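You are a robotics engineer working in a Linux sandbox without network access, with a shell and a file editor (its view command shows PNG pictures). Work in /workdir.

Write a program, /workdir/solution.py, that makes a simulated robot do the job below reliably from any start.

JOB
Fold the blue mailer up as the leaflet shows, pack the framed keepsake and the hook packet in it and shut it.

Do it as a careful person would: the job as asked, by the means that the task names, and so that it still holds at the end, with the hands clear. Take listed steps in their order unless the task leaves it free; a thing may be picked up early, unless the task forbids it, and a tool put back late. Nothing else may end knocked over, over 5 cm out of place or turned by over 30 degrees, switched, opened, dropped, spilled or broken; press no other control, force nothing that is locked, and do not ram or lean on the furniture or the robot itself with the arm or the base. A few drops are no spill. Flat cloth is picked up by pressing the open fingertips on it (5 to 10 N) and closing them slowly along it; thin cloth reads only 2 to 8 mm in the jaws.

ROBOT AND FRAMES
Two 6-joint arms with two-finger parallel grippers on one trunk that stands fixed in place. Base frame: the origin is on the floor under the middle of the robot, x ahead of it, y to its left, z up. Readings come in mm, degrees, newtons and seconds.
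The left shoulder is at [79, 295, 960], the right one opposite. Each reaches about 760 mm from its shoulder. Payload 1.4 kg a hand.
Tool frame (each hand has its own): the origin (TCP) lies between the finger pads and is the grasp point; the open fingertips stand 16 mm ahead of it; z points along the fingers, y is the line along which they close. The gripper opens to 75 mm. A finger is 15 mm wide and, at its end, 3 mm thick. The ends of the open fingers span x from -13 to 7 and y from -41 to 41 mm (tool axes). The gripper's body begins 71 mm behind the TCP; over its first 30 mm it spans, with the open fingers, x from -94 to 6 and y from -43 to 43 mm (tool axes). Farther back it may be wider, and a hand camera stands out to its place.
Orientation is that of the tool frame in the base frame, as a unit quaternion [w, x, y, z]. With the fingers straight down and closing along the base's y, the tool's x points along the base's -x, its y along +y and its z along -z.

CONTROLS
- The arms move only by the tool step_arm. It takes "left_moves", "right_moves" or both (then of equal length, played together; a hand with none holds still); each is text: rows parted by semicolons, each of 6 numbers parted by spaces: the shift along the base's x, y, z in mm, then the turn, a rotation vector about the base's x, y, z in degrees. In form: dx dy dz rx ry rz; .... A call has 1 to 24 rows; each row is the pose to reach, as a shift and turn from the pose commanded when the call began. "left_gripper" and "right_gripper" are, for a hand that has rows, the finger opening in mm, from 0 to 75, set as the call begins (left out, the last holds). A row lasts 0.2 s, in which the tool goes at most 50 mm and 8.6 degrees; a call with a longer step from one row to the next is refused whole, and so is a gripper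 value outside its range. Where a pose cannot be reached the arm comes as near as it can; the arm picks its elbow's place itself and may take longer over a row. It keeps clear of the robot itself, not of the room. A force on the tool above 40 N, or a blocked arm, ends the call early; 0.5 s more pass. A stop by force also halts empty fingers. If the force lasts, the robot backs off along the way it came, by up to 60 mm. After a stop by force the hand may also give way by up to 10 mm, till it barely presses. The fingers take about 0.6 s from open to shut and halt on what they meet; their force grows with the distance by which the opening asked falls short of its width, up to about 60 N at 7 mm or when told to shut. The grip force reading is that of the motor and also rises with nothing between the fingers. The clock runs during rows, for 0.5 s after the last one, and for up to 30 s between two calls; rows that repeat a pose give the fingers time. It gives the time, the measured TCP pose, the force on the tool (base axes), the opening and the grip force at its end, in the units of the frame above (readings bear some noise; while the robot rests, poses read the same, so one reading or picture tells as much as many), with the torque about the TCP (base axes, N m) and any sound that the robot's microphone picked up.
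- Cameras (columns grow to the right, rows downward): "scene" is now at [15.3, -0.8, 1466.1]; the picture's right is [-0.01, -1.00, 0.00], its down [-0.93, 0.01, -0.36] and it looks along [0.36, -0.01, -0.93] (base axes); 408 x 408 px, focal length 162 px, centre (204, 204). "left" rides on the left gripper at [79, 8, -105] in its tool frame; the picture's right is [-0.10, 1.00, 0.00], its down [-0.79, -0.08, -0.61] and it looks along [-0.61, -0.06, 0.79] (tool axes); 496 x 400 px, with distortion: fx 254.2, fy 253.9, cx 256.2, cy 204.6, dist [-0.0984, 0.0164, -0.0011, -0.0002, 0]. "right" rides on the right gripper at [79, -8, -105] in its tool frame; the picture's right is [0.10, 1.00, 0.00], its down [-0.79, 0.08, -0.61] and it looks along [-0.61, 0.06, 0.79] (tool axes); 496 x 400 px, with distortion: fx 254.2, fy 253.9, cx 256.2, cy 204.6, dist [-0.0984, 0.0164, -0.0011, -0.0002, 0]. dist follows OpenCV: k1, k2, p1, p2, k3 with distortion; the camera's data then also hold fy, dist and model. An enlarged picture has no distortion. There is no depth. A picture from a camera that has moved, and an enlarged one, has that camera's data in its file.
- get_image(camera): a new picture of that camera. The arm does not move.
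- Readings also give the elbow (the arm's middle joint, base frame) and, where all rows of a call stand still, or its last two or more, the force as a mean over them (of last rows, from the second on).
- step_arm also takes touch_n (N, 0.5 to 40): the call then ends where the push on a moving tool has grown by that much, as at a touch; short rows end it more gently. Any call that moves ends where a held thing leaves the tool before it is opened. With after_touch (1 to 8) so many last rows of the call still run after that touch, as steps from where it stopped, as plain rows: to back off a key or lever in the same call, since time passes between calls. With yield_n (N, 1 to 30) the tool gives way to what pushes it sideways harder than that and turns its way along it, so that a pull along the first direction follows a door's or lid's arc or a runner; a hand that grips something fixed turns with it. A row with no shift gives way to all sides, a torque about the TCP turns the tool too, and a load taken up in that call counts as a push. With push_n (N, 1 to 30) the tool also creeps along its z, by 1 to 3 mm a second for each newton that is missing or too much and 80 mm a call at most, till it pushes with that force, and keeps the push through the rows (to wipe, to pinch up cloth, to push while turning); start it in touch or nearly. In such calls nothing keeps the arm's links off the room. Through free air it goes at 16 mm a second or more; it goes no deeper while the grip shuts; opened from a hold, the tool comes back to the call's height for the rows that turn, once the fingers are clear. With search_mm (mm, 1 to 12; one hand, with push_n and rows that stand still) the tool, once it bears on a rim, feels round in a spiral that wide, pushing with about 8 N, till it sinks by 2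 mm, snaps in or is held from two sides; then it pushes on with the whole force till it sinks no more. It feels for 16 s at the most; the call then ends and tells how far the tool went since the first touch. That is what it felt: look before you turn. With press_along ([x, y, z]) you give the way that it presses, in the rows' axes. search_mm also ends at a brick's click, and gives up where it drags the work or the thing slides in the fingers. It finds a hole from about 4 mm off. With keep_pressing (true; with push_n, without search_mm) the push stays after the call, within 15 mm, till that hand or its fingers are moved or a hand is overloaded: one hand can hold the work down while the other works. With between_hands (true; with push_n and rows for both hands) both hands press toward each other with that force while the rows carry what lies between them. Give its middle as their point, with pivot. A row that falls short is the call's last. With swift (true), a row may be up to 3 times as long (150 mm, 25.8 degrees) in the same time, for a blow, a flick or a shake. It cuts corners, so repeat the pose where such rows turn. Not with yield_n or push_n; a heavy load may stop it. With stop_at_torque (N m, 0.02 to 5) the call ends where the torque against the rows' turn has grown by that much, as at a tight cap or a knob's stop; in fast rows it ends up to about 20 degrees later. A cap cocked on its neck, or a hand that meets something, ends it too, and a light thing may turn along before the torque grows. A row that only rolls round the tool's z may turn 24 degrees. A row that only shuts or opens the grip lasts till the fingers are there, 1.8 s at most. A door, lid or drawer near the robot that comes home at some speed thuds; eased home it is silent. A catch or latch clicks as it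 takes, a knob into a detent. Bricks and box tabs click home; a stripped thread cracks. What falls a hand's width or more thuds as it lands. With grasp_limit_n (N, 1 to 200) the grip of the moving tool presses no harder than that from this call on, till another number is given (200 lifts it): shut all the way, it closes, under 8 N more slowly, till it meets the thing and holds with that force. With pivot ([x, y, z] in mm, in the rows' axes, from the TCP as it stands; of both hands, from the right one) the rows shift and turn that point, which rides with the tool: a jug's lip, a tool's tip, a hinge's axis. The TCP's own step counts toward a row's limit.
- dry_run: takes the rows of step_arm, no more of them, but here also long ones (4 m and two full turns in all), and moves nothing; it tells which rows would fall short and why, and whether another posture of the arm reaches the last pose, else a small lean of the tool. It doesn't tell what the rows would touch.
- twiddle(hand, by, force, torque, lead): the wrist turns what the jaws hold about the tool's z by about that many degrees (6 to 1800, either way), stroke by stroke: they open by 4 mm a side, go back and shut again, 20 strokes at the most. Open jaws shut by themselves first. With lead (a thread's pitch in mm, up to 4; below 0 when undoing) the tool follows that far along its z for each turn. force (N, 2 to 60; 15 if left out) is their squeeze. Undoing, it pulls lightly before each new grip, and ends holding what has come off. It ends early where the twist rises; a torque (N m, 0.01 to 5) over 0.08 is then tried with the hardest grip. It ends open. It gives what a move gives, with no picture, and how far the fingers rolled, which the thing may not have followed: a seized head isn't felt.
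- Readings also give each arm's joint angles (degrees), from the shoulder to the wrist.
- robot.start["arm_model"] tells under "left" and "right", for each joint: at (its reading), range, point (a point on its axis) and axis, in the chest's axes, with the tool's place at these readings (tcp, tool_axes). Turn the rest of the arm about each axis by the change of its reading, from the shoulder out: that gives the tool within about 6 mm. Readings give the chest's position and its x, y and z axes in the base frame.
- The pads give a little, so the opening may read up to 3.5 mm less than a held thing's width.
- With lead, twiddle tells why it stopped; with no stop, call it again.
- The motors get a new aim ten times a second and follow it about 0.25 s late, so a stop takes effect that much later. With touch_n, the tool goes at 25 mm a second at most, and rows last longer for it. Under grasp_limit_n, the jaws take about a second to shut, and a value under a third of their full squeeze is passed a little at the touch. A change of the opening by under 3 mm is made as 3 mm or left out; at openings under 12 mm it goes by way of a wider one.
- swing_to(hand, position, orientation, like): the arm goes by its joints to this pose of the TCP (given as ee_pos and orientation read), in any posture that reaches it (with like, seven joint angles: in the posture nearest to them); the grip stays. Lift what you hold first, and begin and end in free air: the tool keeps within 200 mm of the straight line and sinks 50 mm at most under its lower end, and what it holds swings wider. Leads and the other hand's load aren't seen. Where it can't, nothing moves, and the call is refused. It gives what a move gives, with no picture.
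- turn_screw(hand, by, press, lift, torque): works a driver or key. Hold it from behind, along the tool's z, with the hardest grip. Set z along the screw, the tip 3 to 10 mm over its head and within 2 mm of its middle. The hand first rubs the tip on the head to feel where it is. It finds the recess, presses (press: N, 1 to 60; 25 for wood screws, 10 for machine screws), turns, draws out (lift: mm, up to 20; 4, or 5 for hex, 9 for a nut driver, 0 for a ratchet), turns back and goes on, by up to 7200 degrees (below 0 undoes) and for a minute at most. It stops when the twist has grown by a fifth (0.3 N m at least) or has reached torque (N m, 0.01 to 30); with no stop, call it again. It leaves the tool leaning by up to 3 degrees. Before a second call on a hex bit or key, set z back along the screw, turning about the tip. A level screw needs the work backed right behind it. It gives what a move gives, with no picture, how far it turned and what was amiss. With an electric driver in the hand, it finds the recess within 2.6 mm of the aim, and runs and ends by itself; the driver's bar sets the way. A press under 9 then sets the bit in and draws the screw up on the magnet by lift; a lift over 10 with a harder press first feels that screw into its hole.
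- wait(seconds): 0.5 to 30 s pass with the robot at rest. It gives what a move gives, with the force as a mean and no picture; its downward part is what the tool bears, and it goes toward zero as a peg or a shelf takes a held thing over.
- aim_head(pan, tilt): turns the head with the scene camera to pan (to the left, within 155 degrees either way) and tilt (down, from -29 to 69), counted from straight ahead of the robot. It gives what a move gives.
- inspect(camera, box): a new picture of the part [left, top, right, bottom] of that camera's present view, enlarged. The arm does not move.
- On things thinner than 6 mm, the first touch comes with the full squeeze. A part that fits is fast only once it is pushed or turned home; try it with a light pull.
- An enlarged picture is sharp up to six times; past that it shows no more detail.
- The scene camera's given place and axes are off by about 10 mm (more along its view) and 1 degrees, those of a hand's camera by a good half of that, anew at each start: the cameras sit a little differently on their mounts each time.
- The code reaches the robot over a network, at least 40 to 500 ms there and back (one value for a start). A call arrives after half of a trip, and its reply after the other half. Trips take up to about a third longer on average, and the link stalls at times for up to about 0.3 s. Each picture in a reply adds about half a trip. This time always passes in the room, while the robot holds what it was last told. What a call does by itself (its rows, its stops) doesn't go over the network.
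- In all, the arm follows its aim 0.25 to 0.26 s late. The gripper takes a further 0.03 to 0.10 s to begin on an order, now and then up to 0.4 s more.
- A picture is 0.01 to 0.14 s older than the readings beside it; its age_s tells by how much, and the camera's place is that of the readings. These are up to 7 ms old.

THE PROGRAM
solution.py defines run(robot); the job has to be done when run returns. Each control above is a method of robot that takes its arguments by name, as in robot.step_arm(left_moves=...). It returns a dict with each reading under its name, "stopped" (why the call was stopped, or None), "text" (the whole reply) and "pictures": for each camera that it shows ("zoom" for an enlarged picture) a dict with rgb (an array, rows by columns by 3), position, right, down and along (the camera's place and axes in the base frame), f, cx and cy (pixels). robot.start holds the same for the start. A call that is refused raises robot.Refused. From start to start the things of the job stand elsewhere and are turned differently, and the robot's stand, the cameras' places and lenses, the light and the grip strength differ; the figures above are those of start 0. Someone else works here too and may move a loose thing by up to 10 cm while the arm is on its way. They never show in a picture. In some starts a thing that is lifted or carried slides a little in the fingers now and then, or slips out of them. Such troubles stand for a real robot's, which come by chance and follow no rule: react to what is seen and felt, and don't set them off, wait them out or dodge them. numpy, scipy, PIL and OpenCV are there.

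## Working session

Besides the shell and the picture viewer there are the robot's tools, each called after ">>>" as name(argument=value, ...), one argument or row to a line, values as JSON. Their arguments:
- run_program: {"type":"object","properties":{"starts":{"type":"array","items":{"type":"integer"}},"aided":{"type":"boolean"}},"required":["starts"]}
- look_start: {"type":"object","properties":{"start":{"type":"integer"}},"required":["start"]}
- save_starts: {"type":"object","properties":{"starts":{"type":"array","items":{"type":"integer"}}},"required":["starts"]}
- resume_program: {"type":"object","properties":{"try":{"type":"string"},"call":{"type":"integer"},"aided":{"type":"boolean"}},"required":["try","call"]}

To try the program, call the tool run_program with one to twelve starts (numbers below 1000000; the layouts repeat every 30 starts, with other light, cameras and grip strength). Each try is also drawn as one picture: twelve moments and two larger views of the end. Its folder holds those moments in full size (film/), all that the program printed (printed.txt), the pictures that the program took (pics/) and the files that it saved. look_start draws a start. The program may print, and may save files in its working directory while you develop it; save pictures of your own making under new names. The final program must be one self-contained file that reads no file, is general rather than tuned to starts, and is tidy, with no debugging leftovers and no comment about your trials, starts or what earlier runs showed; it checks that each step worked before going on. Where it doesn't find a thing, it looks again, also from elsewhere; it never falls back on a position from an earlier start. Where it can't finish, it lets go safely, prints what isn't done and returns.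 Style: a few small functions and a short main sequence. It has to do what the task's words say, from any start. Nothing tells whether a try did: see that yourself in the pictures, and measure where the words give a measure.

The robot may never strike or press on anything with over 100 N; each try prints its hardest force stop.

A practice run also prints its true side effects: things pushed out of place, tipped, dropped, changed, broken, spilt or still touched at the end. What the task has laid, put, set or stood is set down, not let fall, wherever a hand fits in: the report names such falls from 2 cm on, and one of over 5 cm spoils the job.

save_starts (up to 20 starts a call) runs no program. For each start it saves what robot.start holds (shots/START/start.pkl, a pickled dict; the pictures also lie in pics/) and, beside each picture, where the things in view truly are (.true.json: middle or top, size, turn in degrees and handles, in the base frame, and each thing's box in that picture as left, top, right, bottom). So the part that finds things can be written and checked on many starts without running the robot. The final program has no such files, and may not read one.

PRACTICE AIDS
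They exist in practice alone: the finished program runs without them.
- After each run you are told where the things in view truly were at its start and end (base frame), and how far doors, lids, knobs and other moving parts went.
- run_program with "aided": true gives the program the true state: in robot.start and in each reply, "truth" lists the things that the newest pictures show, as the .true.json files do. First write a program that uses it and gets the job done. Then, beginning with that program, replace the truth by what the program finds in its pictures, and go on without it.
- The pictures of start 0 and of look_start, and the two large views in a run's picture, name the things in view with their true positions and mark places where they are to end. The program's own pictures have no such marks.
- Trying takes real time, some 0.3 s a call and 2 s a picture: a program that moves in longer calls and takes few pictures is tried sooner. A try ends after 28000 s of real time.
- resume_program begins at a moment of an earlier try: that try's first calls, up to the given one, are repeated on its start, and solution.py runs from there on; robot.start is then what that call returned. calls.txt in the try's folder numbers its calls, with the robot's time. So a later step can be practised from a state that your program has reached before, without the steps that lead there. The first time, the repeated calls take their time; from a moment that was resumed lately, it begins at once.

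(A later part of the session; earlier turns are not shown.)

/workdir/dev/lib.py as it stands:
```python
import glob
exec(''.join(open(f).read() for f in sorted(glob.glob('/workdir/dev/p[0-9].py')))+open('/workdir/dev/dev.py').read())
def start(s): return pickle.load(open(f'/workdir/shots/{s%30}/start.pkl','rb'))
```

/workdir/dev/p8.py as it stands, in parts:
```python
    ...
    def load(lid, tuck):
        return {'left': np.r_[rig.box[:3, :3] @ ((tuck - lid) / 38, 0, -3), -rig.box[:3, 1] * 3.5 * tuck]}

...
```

```bash
cd /workdir/dev; mkdir -p bak/v0 && cp p?.py dev.py bak/v0/; for f in e15 e16 e17 e20 e22 e24; do echo "## $f"; cat $f.py; done
```

```text
## e15
def ear_tool(F,beta,r0,d0,s):
    z=-np.array([sind(beta),s*cosd(beta),0]); x=np.array([-cosd(beta),s*sind(beta),0])
    return F@pose(np.array([x,np.cross(z,x),z]).T,(61.5+r0,s*(100+d0),0))
def main(robot):
    rig=restore(robot,'009_start6/ck_cal.pkl'); sync(rig); Dev.trace=('left',)
    c=Crease(rig,'left','front',45,60,flip=True)
    print('prise',c.prise(25,25,18,(10,30,48))); sync(rig); rest=rig.angles['front']
    c.move(c.tool(c.edge(rest)+(8,25),0,25,35),70)
    Dev.trace=('right',)
    hold_down(rig,'right',(25,-50),hand(35,0,20)); sync(rig)
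    Dev.trace=('left',)
    depth=22
    at=lambda a,dx=0:c.tool(c.edge(a)+(dx,-depth),0,25,35)
    def force(a,k=1):
        F=c.frame()[:3,:3]@(0,-sind(a),cosd(a))*0.009*(0.45*a)/0.06*k
        return {'left':F}
    c.move([at(rest,8),at(rest,-2)],pace=10)
    for a in (45,65,88): c.move(at(a,-3),push=force(a),pace=6)
    print('checkpoint',Dev.n)
    for o in (45,20): c.move(c.tool(c.edge(88)+(0,-depth),0,25,o/2),o,push=force(88),rows=2)
    Q=lambda a:c.tool(c.edge(a,depth),a-90,25)
    c.move(Q(90),0,push=force(88,.7),grasp_limit_n=60,hold=4)
    for a in (110,130,148): c.move(Q(a),push=force(a,.6),pace=12)
    snap(rig,'s0'); rig.call('wait',seconds=9); show(rig,'held','left','right')
    c.move([Q(120),Q(90)],pace=25)
    Dev.trace=('right',)
    let_up(rig,'right'); sync(rig); print('checkpoint',Dev.n)
    # tilt
    hinge=lambda psi:rig.box@about(np.array([-61.5,0,0]),(0,-1,0),psi)
    grasp=inv(rig.box)@rig.arms['left'].goal
    def E(psi,th,ph,out=0): return ear_tool(panel_frames(hinge(psi),{'back':th,'right back ear':ph})['right back ear'],24,40,32,-1)@pose(p=(0,0,-out))
    Dev.trace=('left','right')
    rig.move(left=hinge(25)@grasp,right=raised(E(25,0,15,90),40),grip={'right':60},pace=30)
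    rig.move(right=E(22,0,15,60)); rig.settle('right'); snap(rig,'s1')
    rig.move(right=E(22,0,15),pace=12)
    rig.move(right=E(22,0,15),grip={'right':0},grasp_limit_n=60,hold=5); snap(rig,'s2')
    print('checkpoint',Dev.n)
    rig.move(grip={'left':30},grasp_limit_n=200,hold=2); rig.move(left=raised(rig.arms['left'].goal,90)); park(rig,'left')
    Dev.trace=('right',)
    for k in ((22,25,15),(20,50,8),(20,75,0),(15,100,-8),(10,125,-15),(8,148,-18)):
        rig.move(right=E(*k),pace=12,push={'right':(0,0,-k[1]/35)})
    snap(rig,'s3'); rig.call('wait',seconds=9); show(rig,'held','right')
    rig.move(right=[E(8,120,-12),E(6,90,0)],pace=20)
    rig.move(grip={'right':30},grasp_limit_n=200,hold=2)
    rig.move(right=E(6,90,0,70)); rig.move(right=raised(rig.arms['right'].goal,80)); snap(rig,'s4'); print(Dev.n)
## e16
def ear_tool(F,beta,r0,d0,s):
    z=-np.array([sind(beta),s*cosd(beta),0]); x=np.array([-cosd(beta),s*sind(beta),0])
    return F@pose(np.array([x,np.cross(z,x),z]).T,(61.5+r0,s*(100+d0),0))
def main(robot):
    rig=restore(robot,'022_start6',93); sync(rig); Dev.trace=('left',)
    c=Crease(rig,'left','front',45,60,flip=True)
    depth=14
    Q=lambda a:c.tool(c.edge(a,depth),a-90,25)
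    def load(a):
        M=c.frame()[:3,0]*9*(0.34*a+9)
        return {'left':np.r_[0,0,-4,M]}
    c.move(Q(90),push=load(90))
    let_up(rig,'right'); park(rig,'right')
    for a in (110,130,148): c.move(Q(a),push=load(a),pace=12)
    snap(rig,'s0'); rig.call('wait',seconds=9); show(rig,'held','left')
    c.move([Q(120),Q(86)],pace=25)
    sync(rig); print('checkpoint',Dev.n)
    # tilt
    hinge=lambda psi:rig.box@about(np.array([-61.5,0,0]),(0,-1,0),psi)
    grasp=inv(rig.box)@rig.arms['left'].goal
    def E(psi,th,ph,out=0): return ear_tool(panel_frames(hinge(psi),{'back':th,'right back ear':ph})['right back ear'],24,40,32,-1)@pose(p=(0,0,-out))
    Dev.trace=('left','right')
    rig.move(left=hinge(30)@grasp,right=raised(E(22,0,15,90),40),grip={'right':60},pace=30)
    rig.move(right=E(22,0,15,60)); rig.settle('right'); snap(rig,'s1')
    rig.move(right=E(22,0,15),pace=12)
    rig.move(right=E(22,0,15),grip={'right':0},grasp_limit_n=60,hold=5); snap(rig,'s2')
    print('checkpoint',Dev.n)
    rig.move(grip={'left':30},grasp_limit_n=200,hold=2); rig.move(left=raised(rig.arms['left'].goal,90)); park(rig,'left')
    Dev.trace=('right',)
    for k in ((22,25,15),(20,50,8),(20,75,0),(15,100,-8),(10,125,-15),(8,148,-18)):
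        M=9*(0.34*k[1]+9)
        rig.move(right=E(*k),pace=12,push={'right':np.r_[0,0,-M/123,-rig.box[:3,1]*M]})
    snap(rig,'s3'); rig.call('wait',seconds=9); show(rig,'held','right')
    rig.move(right=[E(8,120,-12),E(6,90,0)],pace=20)
    rig.move(grip={'right':30},grasp_limit_n=200,hold=2)
    rig.move(right=E(6,90,0,70)); rig.move(right=raised(rig.arms['right'].goal,80)); snap(rig,'s4'); print(Dev.n)
## e17
def ear_tool(F,beta,r0,d0,s):
    z=-np.array([sind(beta),s*cosd(beta),0]); x=np.array([-cosd(beta),s*sind(beta),0])
    return F@pose(np.array([x,np.cross(z,x),z]).T,(61.5+r0,s*(100+d0),0))
def main(robot):
    rig=restore(robot,'023_start6',103); sync(rig)
    hinge=lambda psi:rig.box@about(np.array([-61.5,0,0]),(0,-1,0),psi)
    rolled=rig.box@about(np.array([0,164,0]),(-1,0,0),13)
    grasp=inv(rig.box)@rig.arms['left'].true()
    def E(b,th,ph,out=0): return ear_tool(panel_frames(b,{'back':th,'right back ear':ph})['right back ear'],24,40,32,-1)@pose(p=(0,0,-out))
    Dev.trace=('left','right')
    rig.move(left=rolled@grasp,right=raised(E(rolled,0,18,90),40),grip={'right':66},pace=30)
    print([(n,Dev.things[n]['centre']) for n in ('right back ear','right lid wing','right inner wall','back wall')], apply(panel_frames(rolled,{})['right back ear'],(90,-127,0)))
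    rig.move(right=E(rolled,0,18,60)); rig.settle('right'); snap(rig,'s1')
    rig.move(right=E(rolled,0,18),pace=12)
    rig.move(right=E(rolled,0,18),grip={'right':0},grasp_limit_n=60,hold=5); snap(rig,'s2')
    print('checkpoint',Dev.n)
    rig.move(grip={'left':30},grasp_limit_n=200,hold=2); rig.move(left=raised(rig.arms['left'].goal,90)); park(rig,'left')
    Dev.trace=('right',)
    for k in ((22,10,25),(22,25,18),(20,50,8),(20,75,0),(15,100,-8),(10,125,-15),(8,146,-18)):
        M=4*(0.34*k[1]+9)
        rig.move(right=E(hinge(k[0]),*k[1:]),pace=12,push={'right':np.r_[0,0,-M/123,-rig.box[:3,1]*M]})
    snap(rig,'s3'); rig.call('wait',seconds=9); show(rig,'held','right')
    rig.move(right=[E(hinge(8),120,-12),E(hinge(6),88,0)],pace=20)
    rig.move(grip={'right':30},grasp_limit_n=200,hold=2)
    rig.move(right=E(hinge(6),88,0,70)); rig.move(right=raised(rig.arms['right'].goal,80)); snap(rig,'s4'); print(Dev.n)
## e20
def main(robot):
    rig=restore(robot,'024_start6',130); sync(rig)
    rig.angles={'front':82,'back':84}; rig.move(right=raised(rig.arms['right'].goal,30))
    for side in ('right','left'):
        o=OTHER[side]; Dev.trace=()
        hold_floor(rig,o)
        for wall in ('back','front'): push_ear(rig,side,wall,146); show(rig,'after')
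        stand_back(rig,o)
    park(rig); snap(rig,'s0'); sync(rig); print('checkpoint',Dev.n)
    g=grab_front(rig)
    for e in (-103,103):
        rig.move(left=[rolled(rig,e,a)@g for a in (15,30,45)],push={'left':(0,0,-2)})
        rig.call('wait',seconds=5); show(rig,'held','left')
        rig.move(left=[rolled(rig,e,a)@g for a in (30,15,0)])
    let_go_front(rig); show(rig); sync(rig); print('checkpoint',Dev.n)
    hold_floor(rig,'left'); [square_wall(rig,'right',w) for w in ('back','front')]; show(rig); print('checkpoint',Dev.n); Dev.trace=('right',); roll_side(rig,'right'); Dev.trace=(); stand_back(rig,'left'); park(rig); snap(rig,'s1');print(Dev.n)
## e22
def main(robot):
    rig=restore(robot,'031_start6',232); sync(rig)
    stand_back(rig,'left'); hold_floor(rig,'right'); print('left side',roll_side(rig,'left')); show(rig); stand_back(rig,'right'); park(rig); snap(rig,'s0'); sync(rig); show(rig); print('checkpoint',Dev.n)
    for n,turn in (('framed keepsake',90),('hook packet',0)):
        t=Dev.things[n]; put_in(rig,n,(*t['centre'][:2],t['yaw']+turn),746); t=Dev.things[n]; print(apply(inv(rig.box),t['centre']),t['yaw'])
    park(rig); snap(rig,'s1'); sync(rig); show(rig); print('checkpoint',Dev.n)
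    for side in ('right','left'):
        Dev.trace=(side,) if side=='right' else (); fold_wing(rig,side); Dev.trace=(); park(rig); snap(rig,'s2'); sync(rig); show(rig)
    print('checkpoint',Dev.n)
    Dev.trace=('left',); close_lid(rig); Dev.trace=(); park(rig); snap(rig,'s3'); show(rig)
## e24
def main(robot):
    rig=restore(robot,'037_start6',384); sync(rig); Dev.shown=dict(Dev.true); Dev.trace=('left',)
    shut_lid(rig); Dev.trace=(); stand_back(rig,'right'); park(rig); rig.call('wait',seconds=20); snap(rig,'s3'); show(rig)
```

```bash
cd /workdir/dev; cat geo.py plan.py; cat /tmp/t6.py; cat /tmp/v2.py; ls /workdir/shots/6 /workdir/shots/6/pics; cat /workdir/shots/6/pics/*scene.true.json | head -c 1500
```

```text
exec(open('/workdir/dev/lib.py').read())
def _hull_pts(tip, base, z0, z1, step=4):
    out=[]
    for t in np.linspace(0,1,int(abs(z1-z0)/step)+2):
        x0,x1,y0,y1=(1-t)*np.array(tip)+t*np.array(base); z=z0+t*(z1-z0)
        xs=np.linspace(x0,x1,int((x1-x0)/step)+2); ys=np.linspace(y0,y1,int(abs(y1-y0)/step)+2)
        out+= [(x,y,z) for x in xs for y in (y0,y1)]+[(x,y,z) for x in (x0,x1) for y in ys]
    return np.array(out)
_F=_hull_pts((-8,7,0,3),(-85,6,0,28),16,-66)
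_BODY=_hull_pts((-94,6,-43,43),(-94,6,-43,43),-71,-101,6)
_MOT=np.array([(-44+30*cosd(a),30*sind(a),z) for a in range(0,360,15) for z in range(-105,-195,-8)])
def hand_parts(o,side):
    s=SIDES[side]; cam=np.array((87,8*s,-115.))
    sph=np.array([(cosd(a)*cosd(b),sind(a)*cosd(b),sind(b)) for a in range(0,360,30) for b in range(-75,90,30)])
    f=np.vstack([_F+(0,o/2,0),(_F+(0,o/2,0))*(1,-1,1)])
    return {'tip':f[f[:,2]>-14],'finger':f[f[:,2]<=-14],'body':_BODY,'motor':_MOT,'cam':np.vstack([cam+18*sph,np.linspace((-20,0,-150),cam,25)])}
def arm_parts(arm,q):
    T,p,ax=arm.chain(q); sph=np.array([(cosd(a)*cosd(b),sind(a)*cosd(b),sind(b)) for a in range(0,360,30) for b in range(-75,90,30)])
    return {'wrist':np.vstack([p[3]+42*sph,p[4]+42*sph]),'fore':np.vstack([c+32*sph for c in np.linspace(p[2],p[3],12)])}
def poly_dist(P,outline):
    A=np.array(outline,float); B=np.roll(A,-1,0); d=B-A
    t=np.clip(((P[:,None,:2]-A)*d).sum(2)/(d*d).sum(1),0,1)
    e=np.linalg.norm(P[:,None,:2]-A-t[...,None]*d,axis=2).min(1)
    x,y=P[:,0,None],P[:,1,None]
    ins=(((A[:,1]>y)!=(B[:,1]>y))&(x<A[:,0]+(y-A[:,1])*d[:,0]/np.where(d[:,1]==0,1e-9,d[:,1]))).sum(1)%2==1
    thru=ins&(np.abs(P[:,2])<3.5)
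    return np.where(thru,-e,np.hypot(np.where(ins,0,e),P[:,2])-1.4)
def clearance(arm,T,q,o,box,angles,ignore=(),others=None):
    parts={k:apply(T,v) for k,v in hand_parts(o,arm.side).items()}; parts.update(arm_parts(arm,q))
    out=[]; fr=panel_frames(box,angles)
    for k,P in parts.items():
        out.append((P[:,2].min()-TABLE,k,'table'))
        for n,F in fr.items():
            if (k,n) in ignore or (k in('tip','finger') and n in ignore): continue
            L=apply(inv(F),P)
            if np.abs(L[:,2]).min()>30: continue
            out.append((poly_dist(L,PANELS[n][3]).min(),k,SHORT.get(n,n)))
        for n,Q in (others or {}).items():
            from scipy.spatial import cKDTree
            out.append((cKDTree(Q).query(P)[0].min(),k,n))
    return sorted(out),parts
def check(arm,T,o,box,angles,ignore=(),tag='',q0=None,n=3,others=None,quiet=False):
    q=arm.joints_for(T,arm.q if q0 is None else q0); arm.q=q; A=arm.true(q); d,a=gap(A,T)
    c,parts=clearance(arm,A,q,o,box,angles,ignore,others)
    if not quiet: print('%-14s q%s miss %.0fmm %.0fdeg |'%(tag,np.round(q).astype(int),d,a),', '.join('%s-%s %.0f'%(k,m,x) for x,k,m in c[:n] if x<25))
    return np.vstack(list(parts.values()))
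S6=start(6)
def arms(): 
    A={s:Arm(S6,s) for s in SIDES}
    for a in A.values(): a.q=np.array([0,60,90,50,90,0.])
    return A
from scipy.spatial import cKDTree
class Dry(Rig):
    """runs step functions without a robot; prints the worst clearances and misses of each move"""
    def __init__(s, box, angles, ignore=(), limit=12):
        s.arms=arms(); s.box=flat_pose(*box); s.angles=dict(angles); s.ignore=ignore; s.limit=limit; s.tag=''; s.n=0; s.cloud={}
        for side,a in s.arms.items(): a.q=np.array([-40.0,10,105,60,90,-20]); a.goal=a.command=a.true(); a.opening=75
        s.reading={'t':0}; s.clicks=0
    def call(s,name,**kw): return {}
    def settle(s,*a,**k): pass
    def send(s,commands,**o):
        s.n+=1
        for side in commands:
            if side+'_gripper' in o: s.arms[side].opening=o[side+'_gripper']
        worst={}; miss=(0,0)
        for i in range(len(next(iter(commands.values())))):
            for side in commands:
                a=s.arms[side]; path=a.dry_path
                if i>=len(path): continue
                T=path[i]; a.q=a.joints_for(T); A=a.true(); miss=np.maximum(miss,gap(A,T))
                c,parts=clearance(a,A,a.q,a.opening,s.box,s.angles,s.ignore,{'other':v for k,v in s.cloud.items() if k!=side})
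                P=s.cloud[side]=np.vstack(list(parts.values()))
                for k,Q in parts.items():
                    if k!='fore': c.append((np.hypot(np.maximum(Q[:,0]-152,0),np.maximum(np.abs(Q[:,2]-885)-15,0)).min()-15,k,'plate'))
                    low=Q[apply(inv(s.box),Q)[:,1]<-290]
                    if len(low): c.append((low[:,2].min()-TABLE-23,k,'goods'))
                for x,k,m in c:
                    if m=='other': x-=25
                    key=side[0]+'.'+k+'-'+m; worst[key]=min(worst.get(key,99),x)
        bad=sorted((x,k) for k,x in worst.items() if x<s.limit and not k.endswith('tip-table'))
        if bad or miss[0]>2 or miss[1]>4:
            fr=sys._getframe()
            while fr.f_code.co_name in ('send','move','dmove','swing'): fr=fr.f_back
            print('  %s:%d'%(fr.f_code.co_name,s.n),'miss %.0fmm %.0fdeg'%tuple(miss) if miss[0]>2 or miss[1]>4 else '',', '.join('%s %.0f'%(k,x) for x,k in bad[:5]),' '.join(str(np.round(s.arms[h].q).astype(int)) for h in commands if miss[1]>4))
        return True
    def swing(s,pace=7,**targets):
        for side,q in targets.items():
            a=s.arms[side]; a.dry_path=[a.true(a.q+(q-a.q)*t) for t in np.linspace(0,1,12)]; a.goal=a.true(q)
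        s.send({side:s.arms[side].dry_path for side in targets})
        for side,q in targets.items(): s.arms[side].q=q
def _cmds(self,path,push): self.dry_path=list(path); return list(path)
Arm.commands=_cmds
def show(*a,**k): pass
def snap(*a,**k): pass
CORNERS=((395,40,0),(435,180,0),(395,180,0),(435,40,0))
exec(open('/workdir/dev/lib.py').read())
import json
def truth(s):
    d=json.load(open(f'/workdir/shots/{s%30}/pics/000_scene.true.json')); return {t['name']:t for t in d['things']}
if __name__=='__main__':
  ims=[]
  for s in range(30):
    st=start(s); v=View(st['pictures']['scene']); tr=truth(s)
    im=v.from_above((100,-650),(850,1350),0.19,740)[::-1,::-1,::-1].copy()
    im=(255*(im/255.)**0.75).astype(np.uint8)
    px=lambda p:(int(im.shape[1]-1-(p[1]+650)*.19),int(im.shape[0]-1-(p[0]-100)*.19))
    m=tr['blue mailer']; B=flat_pose(*m['centre'][:2],m['yaw']+90)
    for n,p in PANELS.items(): cv2.polylines(im,[np.array([px(apply(B,(*q,0))) for q in p[3]])],True,(255,255,0),1)
    b=tr.get('goods board')
    if b:
        G=flat_pose(*b['centre'][:2],b['yaw']); cv2.polylines(im,[np.array([px(apply(G,(a*70,c*100,0))) for a,c in((1,1),(1,-1),(-1,-1),(-1,1))])],True,(0,0,255),1)
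    cv2.circle(im,px((380,0)),2,(0,255,255),-1)
    cv2.putText(im,str(s),(3,14),0,.5,(0,255,255),1); ims.append(im)
    print(s,m['centre'][:2],m['yaw']+90,b and (b['centre'][:2],b['yaw']),[n for n in tr if not n.startswith(('blue','goods','hook','framed'))])
  cv2.imwrite('/tmp/m.png',np.vstack([np.hstack(ims[i:i+5]) for i in range(0,30,5)]))
exec(open('/workdir/dev/geo.py').read())
BUILT={'front':90,'back':90,**{f'{s} {n}':90 for s in SIDES for n in ('front ear','back ear','outer','rim','inner')},'left wing':85,'right wing':85}
for b in ((390,0,0),(420,120,0),(405,65,0)):
  rig=Dry(b,BUILT,limit=12); print(b); rig.ignore=('tuck','right rim','right inner','right outer','right front ear','right back ear')
  hold_rim(rig); crease_tuck(rig); rig.angles.update(lid=5,tuck=66); rig.ignore=('lid','tuck','left wing','right wing'); shut_lid(rig)
print(hand(-90,0,15))
exec(open('/workdir/dev/lib.py').read())
import glob
class R: pass
def load(f):
    d,box,true,truebox,arms=pickle.load(open(f,'rb')); v=View.__new__(View); v.__dict__.update(d)
    rig=R(); rig.arms={}
    for s,(T,o,q) in arms.items():
        a=Arm(start(6),s); a.q=q; a.opening=o; a.true=(lambda T:lambda q=None:T)(T); rig.arms[s]=a
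    return v,rig,box,true,truebox
if __name__=='__main__':
  ims=[]; rng=np.random.default_rng(0)
  for f in sorted(glob.glob('/workdir/runs/0[23]*/s?.pkl')):
    try: v,rig,box,true,truebox=load(f)
    except Exception as e: continue
    if v.dist.any() or np.linalg.norm(box[:2,3]-truebox[:2,3])>40: continue
    hid=arm_mask(rig,v)
    free={n:(a-25,a+25) for n,a in true.items() if (n in('front','back','lid','tuck') or 'ear' in n or 'wing' in n or 'outer' in n)}
    if true.get('left inner',0)>80 and true.get('right inner',0)>80: free={n:r for n,r in free.items() if n in('lid','tuck') or 'wing' in n}
    ang=dict(true); ang.update({n:true[n]+rng.uniform(-6,6) for n in free})
    t=time.time(); B,A,bad=fit_mailer(v,hid,box@flat_pose(*rng.uniform(-12,12,2),rng.uniform(-4,4))@pose(p=(0,0,-TABLE)),ang,free)
    print(len(ims),f[14:17],f[-6:-4],'%.1fs'%(time.time()-t),place_of(inv(truebox)@B),'bad %.3f'%bad,' '.join('%s=%d%+d'%(SHORT[n],true[n],round(A[n]-true[n])) for n in free if abs(A[n]-true[n])>2.5))
    d=draw_mailer(v,B,A); im=(255*(v.rgb/255.)**.7).astype(np.uint8); im[hid>0]=im[hid>0]*[.6,1,.6]
    e=cv2.Canny((d*255).astype(np.uint8),100,200)>0; im[e]=(255,0,0); im=cv2.resize(im,(400,400),interpolation=cv2.INTER_AREA); cv2.putText(im,str(len(ims)),(3,14),0,.5,(255,255,0),1); ims.append(im)
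  print(v.rgb.shape); pickle.dump(ims,open('/tmp/ims.pkl','wb'))
/workdir/shots/6:
pics
start.pkl

/workdir/shots/6/pics:
000_left.json
000_left.png
000_left.true.json
000_right.json
000_right.png
000_right.true.json
000_scene.json
000_scene.png
000_scene.true.json
{"time_s": 0.0, "things": [{"name": "blue mailer", "centre": [372.0, 51.0, 741.0], "size": [206.0, 123.0, 3.0], "yaw": -91.0, "tilt": 0, "foot_top_z": [740.0, 743.0], "box": [148, 197, 201, 233]}, {"name": "framed keepsake", "centre": [372.0, -333.0, 754.0], "size": [58.0, 88.0, 17.0], "yaw": 138.0, "tilt": 0, "foot_top_z": [746.0, 763.0], "box": [250, 184, 275, 205]}, {"name": "blue mailer inside", "top": [376.0, 51.0, 743.0], "size": [162.0, 96.0], "yaw": -91.0}, {"name": "hook packet", "centre": [447.0, -260.0, 754.0], "size": [70.0, 44.0, 17.0], "yaw": 129.0, "tilt": 0, "foot_top_z": [746.0, 763.0], "box": [232, 175, 250, 192]}, {"name": "goods board", "centre": [404.0, -302.0, 743.0], "size": [140.0, 200.0, 6.0], "yaw": 134.0, "tilt": 0, "foot_top_z": [740.0, 746.0], "box": [225, 170, 281, 215]}, {"name": "blue mailer right inner wall", "centre": [369.0, -150.0, 741.0], "handles": [[369.0, -173.0, 741.0]], "moves": "turns", "axis": [-1.0, 0.01, 0.0], "pivot": [370.0, -120.0, 741.0], "now": 0.0, "shut_open": [90.0, 0.0], "box": [211, 193, 231, 219]}, {"name": "blue mailer front wall", "centre": [280.0, 52.0, 741.0], "moves": "turns", "axis": [0.01, 1.0, 0.0], "pivot": [310.0, 51.0, 741.0], "now": 0.0, "shut_open": [90.0, 0.0], "box": [151, 223, 203, 248]}, {"name": "blue mailer right wall top", "centre": [370.0, -117.0, 741.0], "moves": "turns", "axis": [-1.0, 0.01, 0.0], "pivot": [370.0, -114.0, 741.0], "now": 0.0, "shut_open": [90.0, 0.0], "box": [210, 194, 217, 219]}, 
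```

```bash
cd /workdir/dev; python3 plan.py; cp /tmp/m.png /tmp/layouts.png; python3 - <<'E'
import pickle,numpy as np,cv2
ims=pickle.load(open('/tmp/ims.pkl','rb')); print(len(ims))
sel=ims[-16:]
cv2.imwrite('/tmp/m2.png',np.vstack([np.hstack(sel[i:i+4]) for i in range(0,16,4)])[:,:,::-1])
E
```

```text
0 [340.0, 251.0] 5.0 None []
1 [388.0, 97.0] 34.0 None []
2 [449.0, 174.0] 4.0 None []
3 [344.0, 115.0] 27.0 None []
4 [381.0, 49.0] 7.0 None []
5 [458.0, 234.0] -3.0 None []
6 [372.0, 51.0] -1.0 ([404.0, -302.0], 134.0) []
7 [384.0, 87.0] -7.0 None []
8 [484.0, 198.0] 9.0 None []
9 [445.0, 162.0] -24.0 ([529.0, -290.0], -162.0) []
10 [389.0, 60.0] -3.0 ([540.0, -197.0], -86.0) []
11 [321.0, 7.0] -10.0 None []
12 [490.0, 263.0] -11.0 ([540.0, -176.0], -134.0) []
13 [402.0, 137.0] 19.0 None []
14 [459.0, 122.0] -37.0 ([485.0, -276.0], 14.0) []
15 [454.0, 266.0] -17.0 None []
16 [424.0, 219.0] 5.0 None []
17 [428.0, 74.0] -30.0 ([499.0, -283.0], 19.0) []
18 [458.0, 157.0] 22.0 None []
19 [424.0, 221.0] -12.0 None []
20 [367.0, 147.0] 3.0 None []
21 [328.0, 28.0] -18.0 None []
22 [414.0, 246.0] -20.0 None []
23 [456.0, 99.0] 0.0 ([546.0, -326.0], -39.0) []
24 [342.0, 151.0] 0.0 ([323.0, -215.0], 116.0) []
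25 [447.0, 157.0] 7.0 None []
26 [461.0, 68.0] 34.0 ([543.0, -271.0], -107.0) []
27 [363.0, 114.0] -3.0 None []
28 [421.0, 211.0] 23.0 None []
29 [438.0, 134.0] 26.0 ([480.0, -296.0], -37.0) []
40
```

View /tmp/layouts.png

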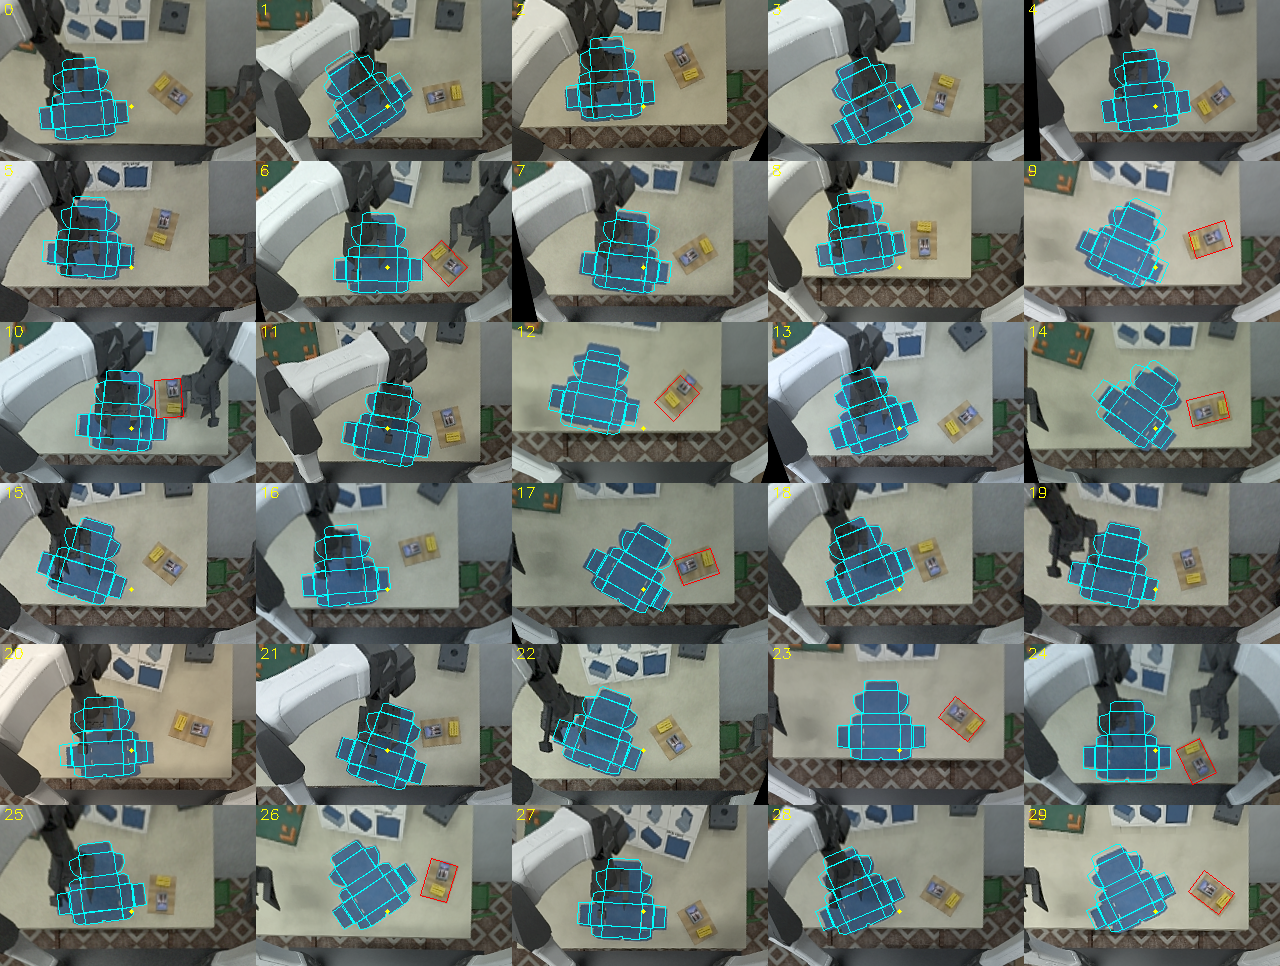

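View /tmp/m2.png

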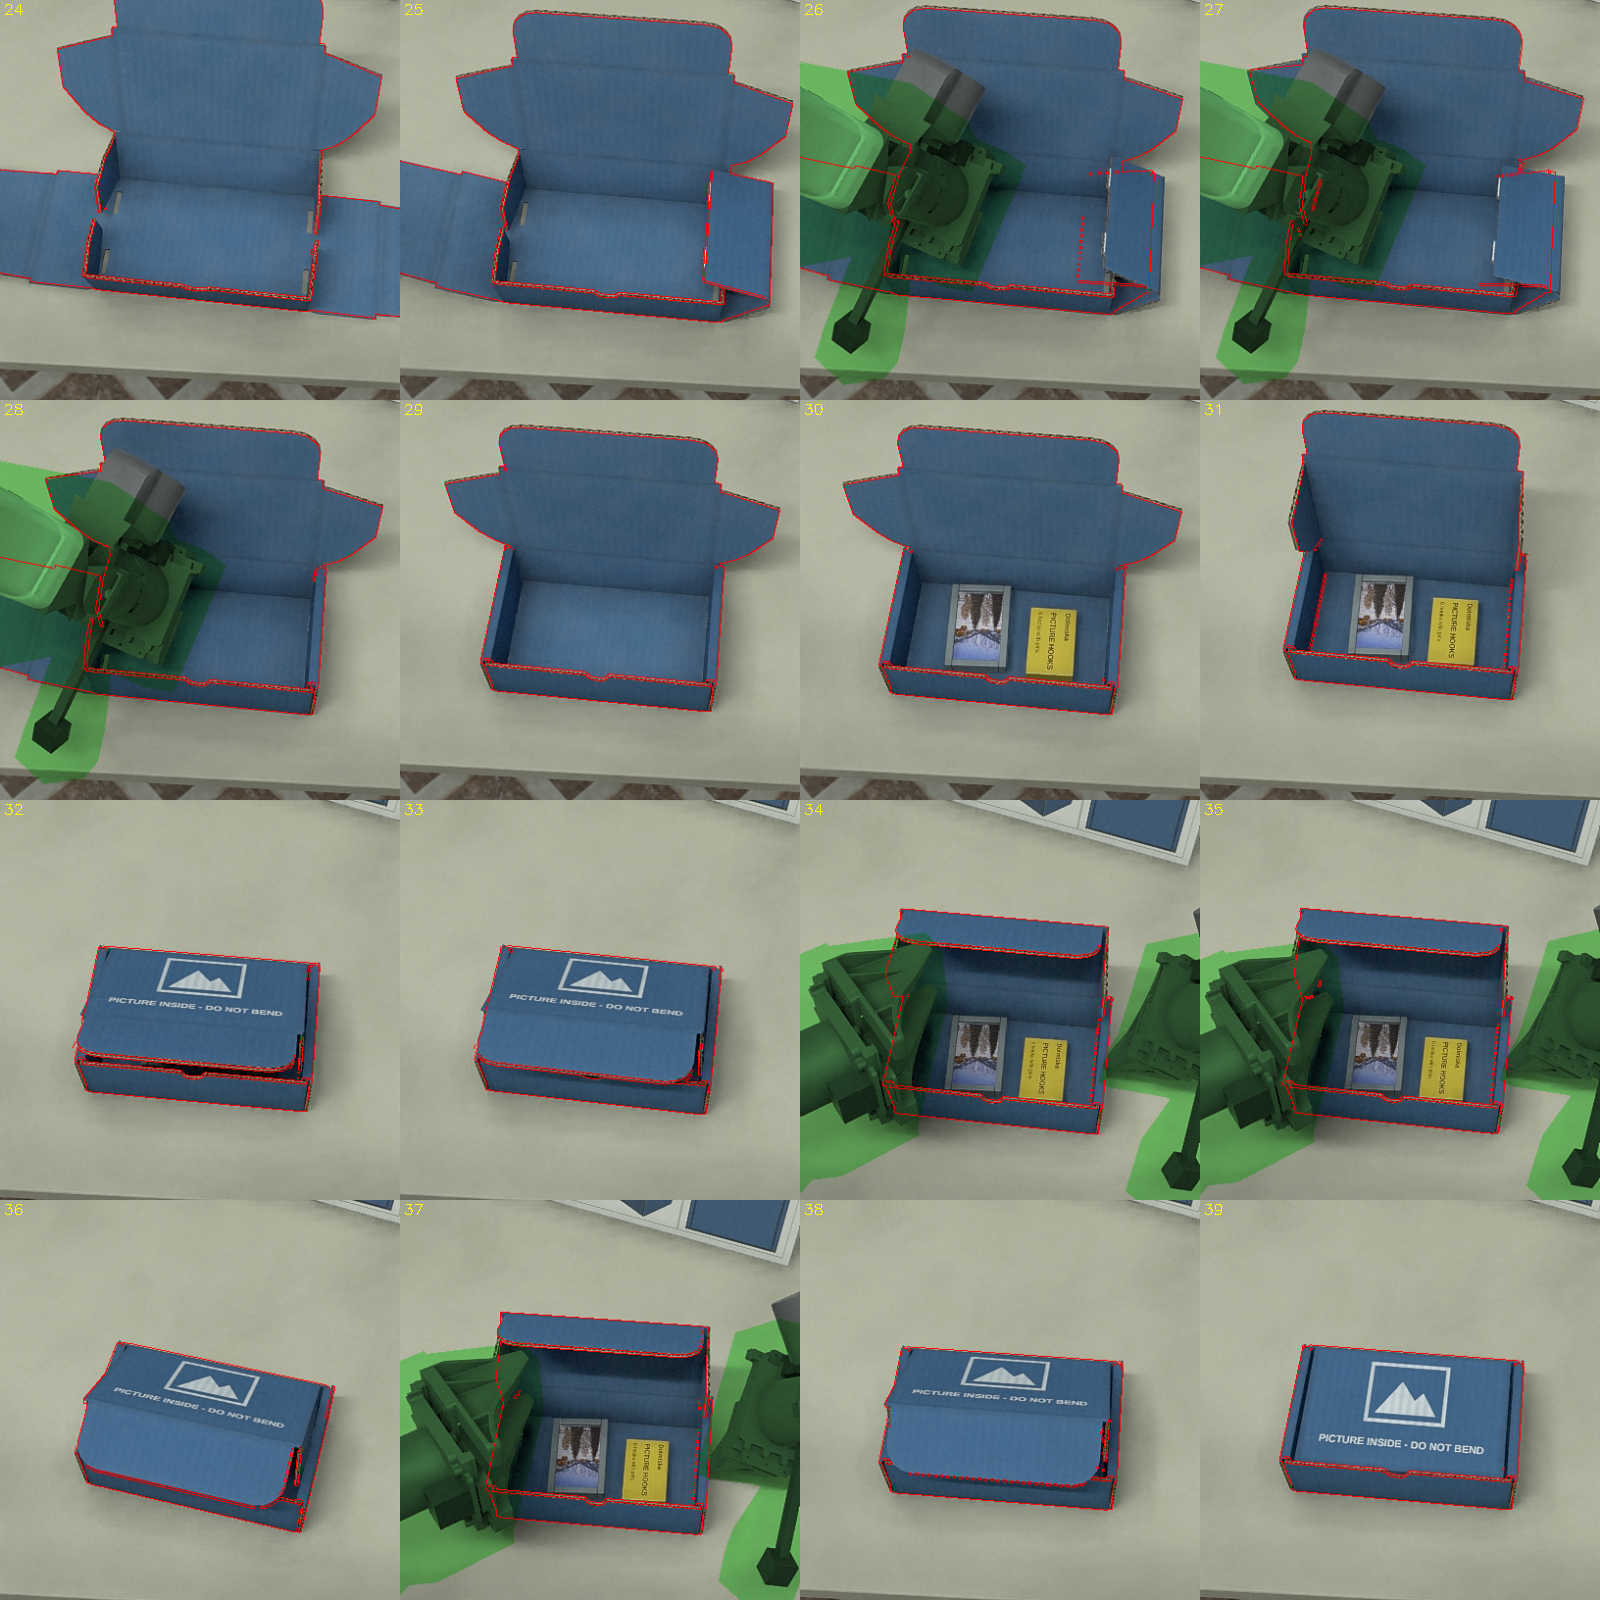

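```bash
cd /workdir/dev; grep -l -i "drag" e*.py; for f in $(grep -l -i "drag" e*.py | tail -1); do cat $f; done; ls /workdir/runs | tr '\n' ' '; ls /workdir/runs/039_start6; cut -c1-170 /workdir/runs/022_start6/out.txt | head -32; cut -c1-170 /workdir/runs/024_start6/out.txt | head -32
```

```text
003_start9 004_start9 005_start6 006_start24 007_start10 008_start10 008_start21 008_start6 009_start6 010_start6 011_start6 012_start6 013_start6 014_start6 015_start6 016_start6 017_start6 018_start6 019_start6 020_start6 021_start6 022_start6 023_start6 024_start6 025_start6 026_start6 027_start6 028_start6 029_start6 030_start6 031_start6 032_start6 033_start6 034_start6 035_start10 035_start6 036_start6 037_start6 038_start6 039_start6 calls.txt
film
film.png
log.pkl
out.txt
pics
printed.txt
s3.pkl
s3.png
solution.py
states.pkl
#66 . |  | l [-97.5  42.9   9.1] e[-7.   3.4 -2.7] F[0 0 2] o75
#68 . |  | l [-89.9  38.3  12.3] e[ 0.6 -1.3  0.6] F[-1 -1 -2] o75
#69 . |  | l [-89.5  38.6  12. ] e[ 1.  -0.9  0.3] F[ 4 -4 -3] o75
#70 . |  | l [-90.8  40.3  12.1] e[-0.3  0.7  0.3] F[-2 -1 -4] o75
#71 . |  | l [-94.6  43.9   2.2] e[-4.1  4.4 -0.5] F[-3  1 11] o75 p[ 0  0 -4]
#72 . |  | l [-97.3  46.5   0.5] e[-6.8  6.9 -3.2] F[-3 -1 21] o75 p[  0   0 -25]
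#73 . |  | l [-93.6  48.3  -3.5] e[-6.   8.7 -7.3] F[-7  0 27] o63 p[  0   0 -25]
#74 . | F=14 | l [-93.2  48.7   4.1] e[-8.9  9.1 -6.7] F[-3  0 27] o63 p[  0   0 -25]
#75 . | F=34 | l [-83.7  45.5  17.1] e[-4.3  5.9 -3.6] F[-3  0 26] o57 p[  0   0 -25]
#76 . | F=52 | l [-75.4  44.8  23.3] e[-4.6  5.3 -2.6] F[-3  1 27] o57 p[  0   0 -25]
#77 . | F=25 | l [-81.3  42.6  33.4] e[-4.9  3.   1.4] F[ 6 -1  6] o74 p[ 0  0 -8]
#78 . | F=25 | l [-78.3  40.1  39.4] e[-1.9  0.5 -4.6] F[ 0 -1 -4] o74
prise True
#79 . | F=25 | l [-89.3  41.7  54.1] e[-0.2  2.1  0.1] F[ 4 -1 -2] o70
#80 . | F=25 | r [ 21.8 -53.4  13.1] e[-7.8 -6.6 -3.7] F[ 0 -1  2] o30
#82 . | F=25 | r [ 27.5 -50.6  14.2] e[-2.1 -3.9 -2.7] F[-4 -5  1] o30
#83 . | F=25 | r [ 32.3 -44.9  20.3] e[2.7 1.8 3.4] F[-4 -5  1] o30
#84 . | F=25 | r [ 30.9 -45.6  18.1] e[1.3 1.1 1.3] F[ 2 -1  2] o30
#85 . | F=25 | r [ 28.1 -48.5   5.7] e[-1.5 -1.7  0.9] F[0 0 8] o30 p[ 0  0 -4]
#86 . | F=25 | r [ 20.9 -53.7  -2.6] e[-8.7 -6.9 -7.5] F[ 3  1 28] o30 p[  0   0 -30]
#87 . | F=25 | l [-85.   43.3   5.9] e[-6.   3.7 -1.1] F[-4  2  2] o70
#88 . | F=40 | l [-70.2  41.7  22.5] e[-4.3  2.1 -1.8] F[-4 -1 -5] o71 p[2 0 2]
#89 . | F=62 | l [-53.4  42.3  36.1] e[-4.6  2.7 -0.2] F[-10   3   2] o71 p[4 0 2]
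#90 . | F=95 | l [-19.9  42.1  44.6] e[5.7 2.5 2.7] F[-10   2   2] o71 p[6 0 0]
checkpoint 90
#91 . | F=108 | l [-22.5  41.   46.3] e[18.6  1.4  4.4] F[ 2 -1 -3] o45 p[6 0 0]
#92 . | d(2 0 -1) F=110 | l [-32.1  40.9  46.8] e[21.5  1.4  4.9] F[ 3 -1 -2] o20 p[6 0 0]
#93 . | d(2 0 -1) F=91 | l [-54.8  41.8  51.9] e[6.7 2.2 9.9] F[0 1 5] o2 p[4 0 0]
   NOTE 94 left hand out of reach, approached as far as the arm can: row 9 (row 9: the arm would meet the other arm; short by 11.0 mm and 2.0 degrees) | the left forearm 
#95 . | d(2 0 -1) F=106 | l [-43.2  41.1  50.2] e[-0.7 -0.2  0.6] F[0 0 3] o2 p[ 4  0 -2]
   NOTE 96 left hand out of reach, approached as far as the arm can: row 2 (row 2: the arm would meet the other arm; short by 4.0 mm and 2.0 degrees)
#97 . | d(2 0 -1) F=107 | l [-42.   41.4  50.4] e[-1.3 -0.5  0.7] F[0 0 3] o2 p[ 4  0 -3]
#104 . | d(4 4 -1) tilt 12 z 36 F=86 lo=2 lr=4 li=4 | l [-58.1  55.5  78.8] e[3.6 1.5 0.2] F[ 4 -3 -2] o2 | r [ 131.1 -180.5  147.4] e[-1.4 -2.5 -4.5] F[-10   0   0] o66
[('right back ear', [457.0, -69.0, 800.0]), ('right lid wing', [550.0, -60.0, 795.0]), ('right inner wall', [364.0, -138.0, 818.0]), ('back wall', [462.0, 56.0, 774.0])] 
#105 . | d(3 5 -1) tilt 12 z 36 F=86 lo=2 lr=4 li=4 | l [-59.6  56.1  79.1] e[2.1 2.1 0.4] F[ 4 -3 -1] o2 | r [ 118.2 -156.1   95.1] e[-2.1 -1.7 -2.6] F[-11   0   1] o66
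#107 . | d(3 5 -1) tilt 12 z 36 F=86 lo=2 lr=4 li=4 | l [-59.7  56.1  79. ] e[2.  2.1 0.3] F[ 5 -3 -1] o2 | r [ 120.6 -154.8   96.7] e[ 0.2 -0.3 -1.1] F[-1  0 -2] o66
#108 . | d(3 5 -1) tilt 12 z 36 F=86 lo=2 lr=4 li=4 | l [-59.7  56.1  79. ] e[2.  2.1 0.3] F[ 4 -2 -2] o2 | r [ 121.3 -154.9   95.4] e[ 1.  -0.5 -2.3] F[ 9 -1 -2] o66
#109 . | d(3 5 -1) tilt 12 z 36 F=86 lo=2 lr=4 li=4 | l [-59.8  56.2  79. ] e[1.9 2.2 0.3] F[ 4 -3 -1] o2 | r [ 119.8 -154.3   94. ] e[-0.5  0.2 -3.8] F[1 0 1] o66
#111 . | d(3 5 -1) tilt 12 z 36 F=86 lo=2 lr=4 li=4 | l [-59.8  56.2  79. ] e[1.9 2.2 0.3] F[ 4 -1 -2] o2 | r [  94.2 -107.2   73. ] e[-1.7  0.3  3.5] F[-3 -1  1] o66
#112 . | d(1 7 -1) tilt 12 z 36 F=87 B=2 lo=2 lr=4 li=4 rbe=19 | l [-61.2  57.5  78.2] e[ 0.5  3.5 -0.5] F[ 5 -3 -2] o2 | r [  95.6 -106.9   68.9] e[-0.3  0.5 -0.5] F[4 0
checkpoint 113
#114 . | d(1 6 -1) tilt 12 z 34 F=83 lo=2 lr=4 li=4 rbe=19 | l [-62.2  56.1  77.1] e[-0.5  2.2 -1.5] F[0 0 2] o30 | r [  95.7 -106.9   68.8] e[-0.2  0.5 -0.7] F[ 4 -1  1]
#115 . | d(1 7 -1) tilt 12 z 34 F=83 lo=2 lr=4 li=4? rbe=19 | l [-58.4  54.4 169.1] e[3.3 0.5 0.5] F[ 1 -1 -2] o30 | r [  95.8 -106.8   68.7] e[-0.1  0.6 -0.8] F[3 0 1] o
#117 . | d(-13 -5 4) tilt 23 z 25 F=82 B=5 lo=2? lr=4? li=4? rbe=26 | r [  76.8 -113.3   75.4] e[-0.6  2.1  3.7] F[ 8  1 -2] o2
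#118 . | d(-16 -4 5) tilt 26 z 28 F=82 B=16 lo=2? lr=4? li=4? rbe=21 | r [  69.1 -113.5   84. ] e[-2.5  2.6  7.9] F[7 0 0] o2 p[ 0  0 -1]
#119 . | d(-18 -3 6) tilt 25 z 27 F=82 B=41 lo=2? lr=4? li=4? rbe=12 | r [  59.9 -111.4   86.8] e[-3.2  5.4 10.3] F[6 0 0] o2 p[ 0  0 -1]
#120 . | d(-17 -3 5) tilt 20 z 26 F=82 B=72 lo=2? lr=4? li=4? rbe=4 | r [  48.3 -112.3   85.4] e[-2.3  4.6  7.8] F[ 5 -1 -2] o2 p[ 0  0 -1]
#121 . | d(-17 -3 4) tilt 9 z 19 F=82 B=106 lo=2? lr=4? li=4? rbe=-3 | r [  40.6 -113.4   68.1] e[-3.9  3.4  2.8] F[ 4 -1 -2] o2 p[ 0  0 -1]
#122 . | d(9 5 -5) tilt 10 z 11 F=82 B=126 lo=2? lr=4? li=4? rbe=-19 | r [  38.8 -113.9   50.2] e[0.6 2.5 0. ] F[ 1 -1  4] o2 p[ 0  0 -2]
#123 . | d(4 8 -2) tilt 12 z 13 F=82 B=142 lbe=-9 lo=2? lr=4? li=4? rbe=-17 ro=2 | r [  33.5 -109.4   46.2] e[2.  6.8 7.9] F[ 0 -4  8] o2 p[ 0  0 -2]
#125 held | d(4 8 -2) tilt 12 z 13 F=82 B=144 lbe=-17 lo=2? lr=4? li=4? rbe=-18 ro=2 | r [  33.5 -109.6   44.9] e[2.  6.6 6.6] F[ 1 -2  7] o2 p[ 0  0 -2]
#126 . | d(18 5 -1) tilt 6 z 15 F=82 B=95 lbe=-6 lo=2? lr=4? li=4? rbe=-2 | r [  71.1 -112.3   61.7] e[12.8  4.7 13.1] F[-4  0  7] o2
#127 . | d(16 7 -1) F=82 B=88 lbe=-6 lo=2? lr=4? li=4? rbe=-2 | r [  71.7 -112.4   62.3] e[13.4  4.6 13.7] F[-5 -1  7] o30
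#128 . | d(14 6 -2) F=82 B=84 lbe=-6? lo=2? lr=4? rbe=-2 | r [  58.8 -179.7   74.9] e[ 2.5  1.2 -2. ] F[ 1  1 -3] o30
#129 . | d(14 6 -2) F=82 B=84 lbe=-6? lo=2? lr=4? rbe=-2 | r [  56.3 -179.6  156.7] e[ 0.   1.3 -0.2] F[ 1  2 -3] o30
130
real 88 s
```

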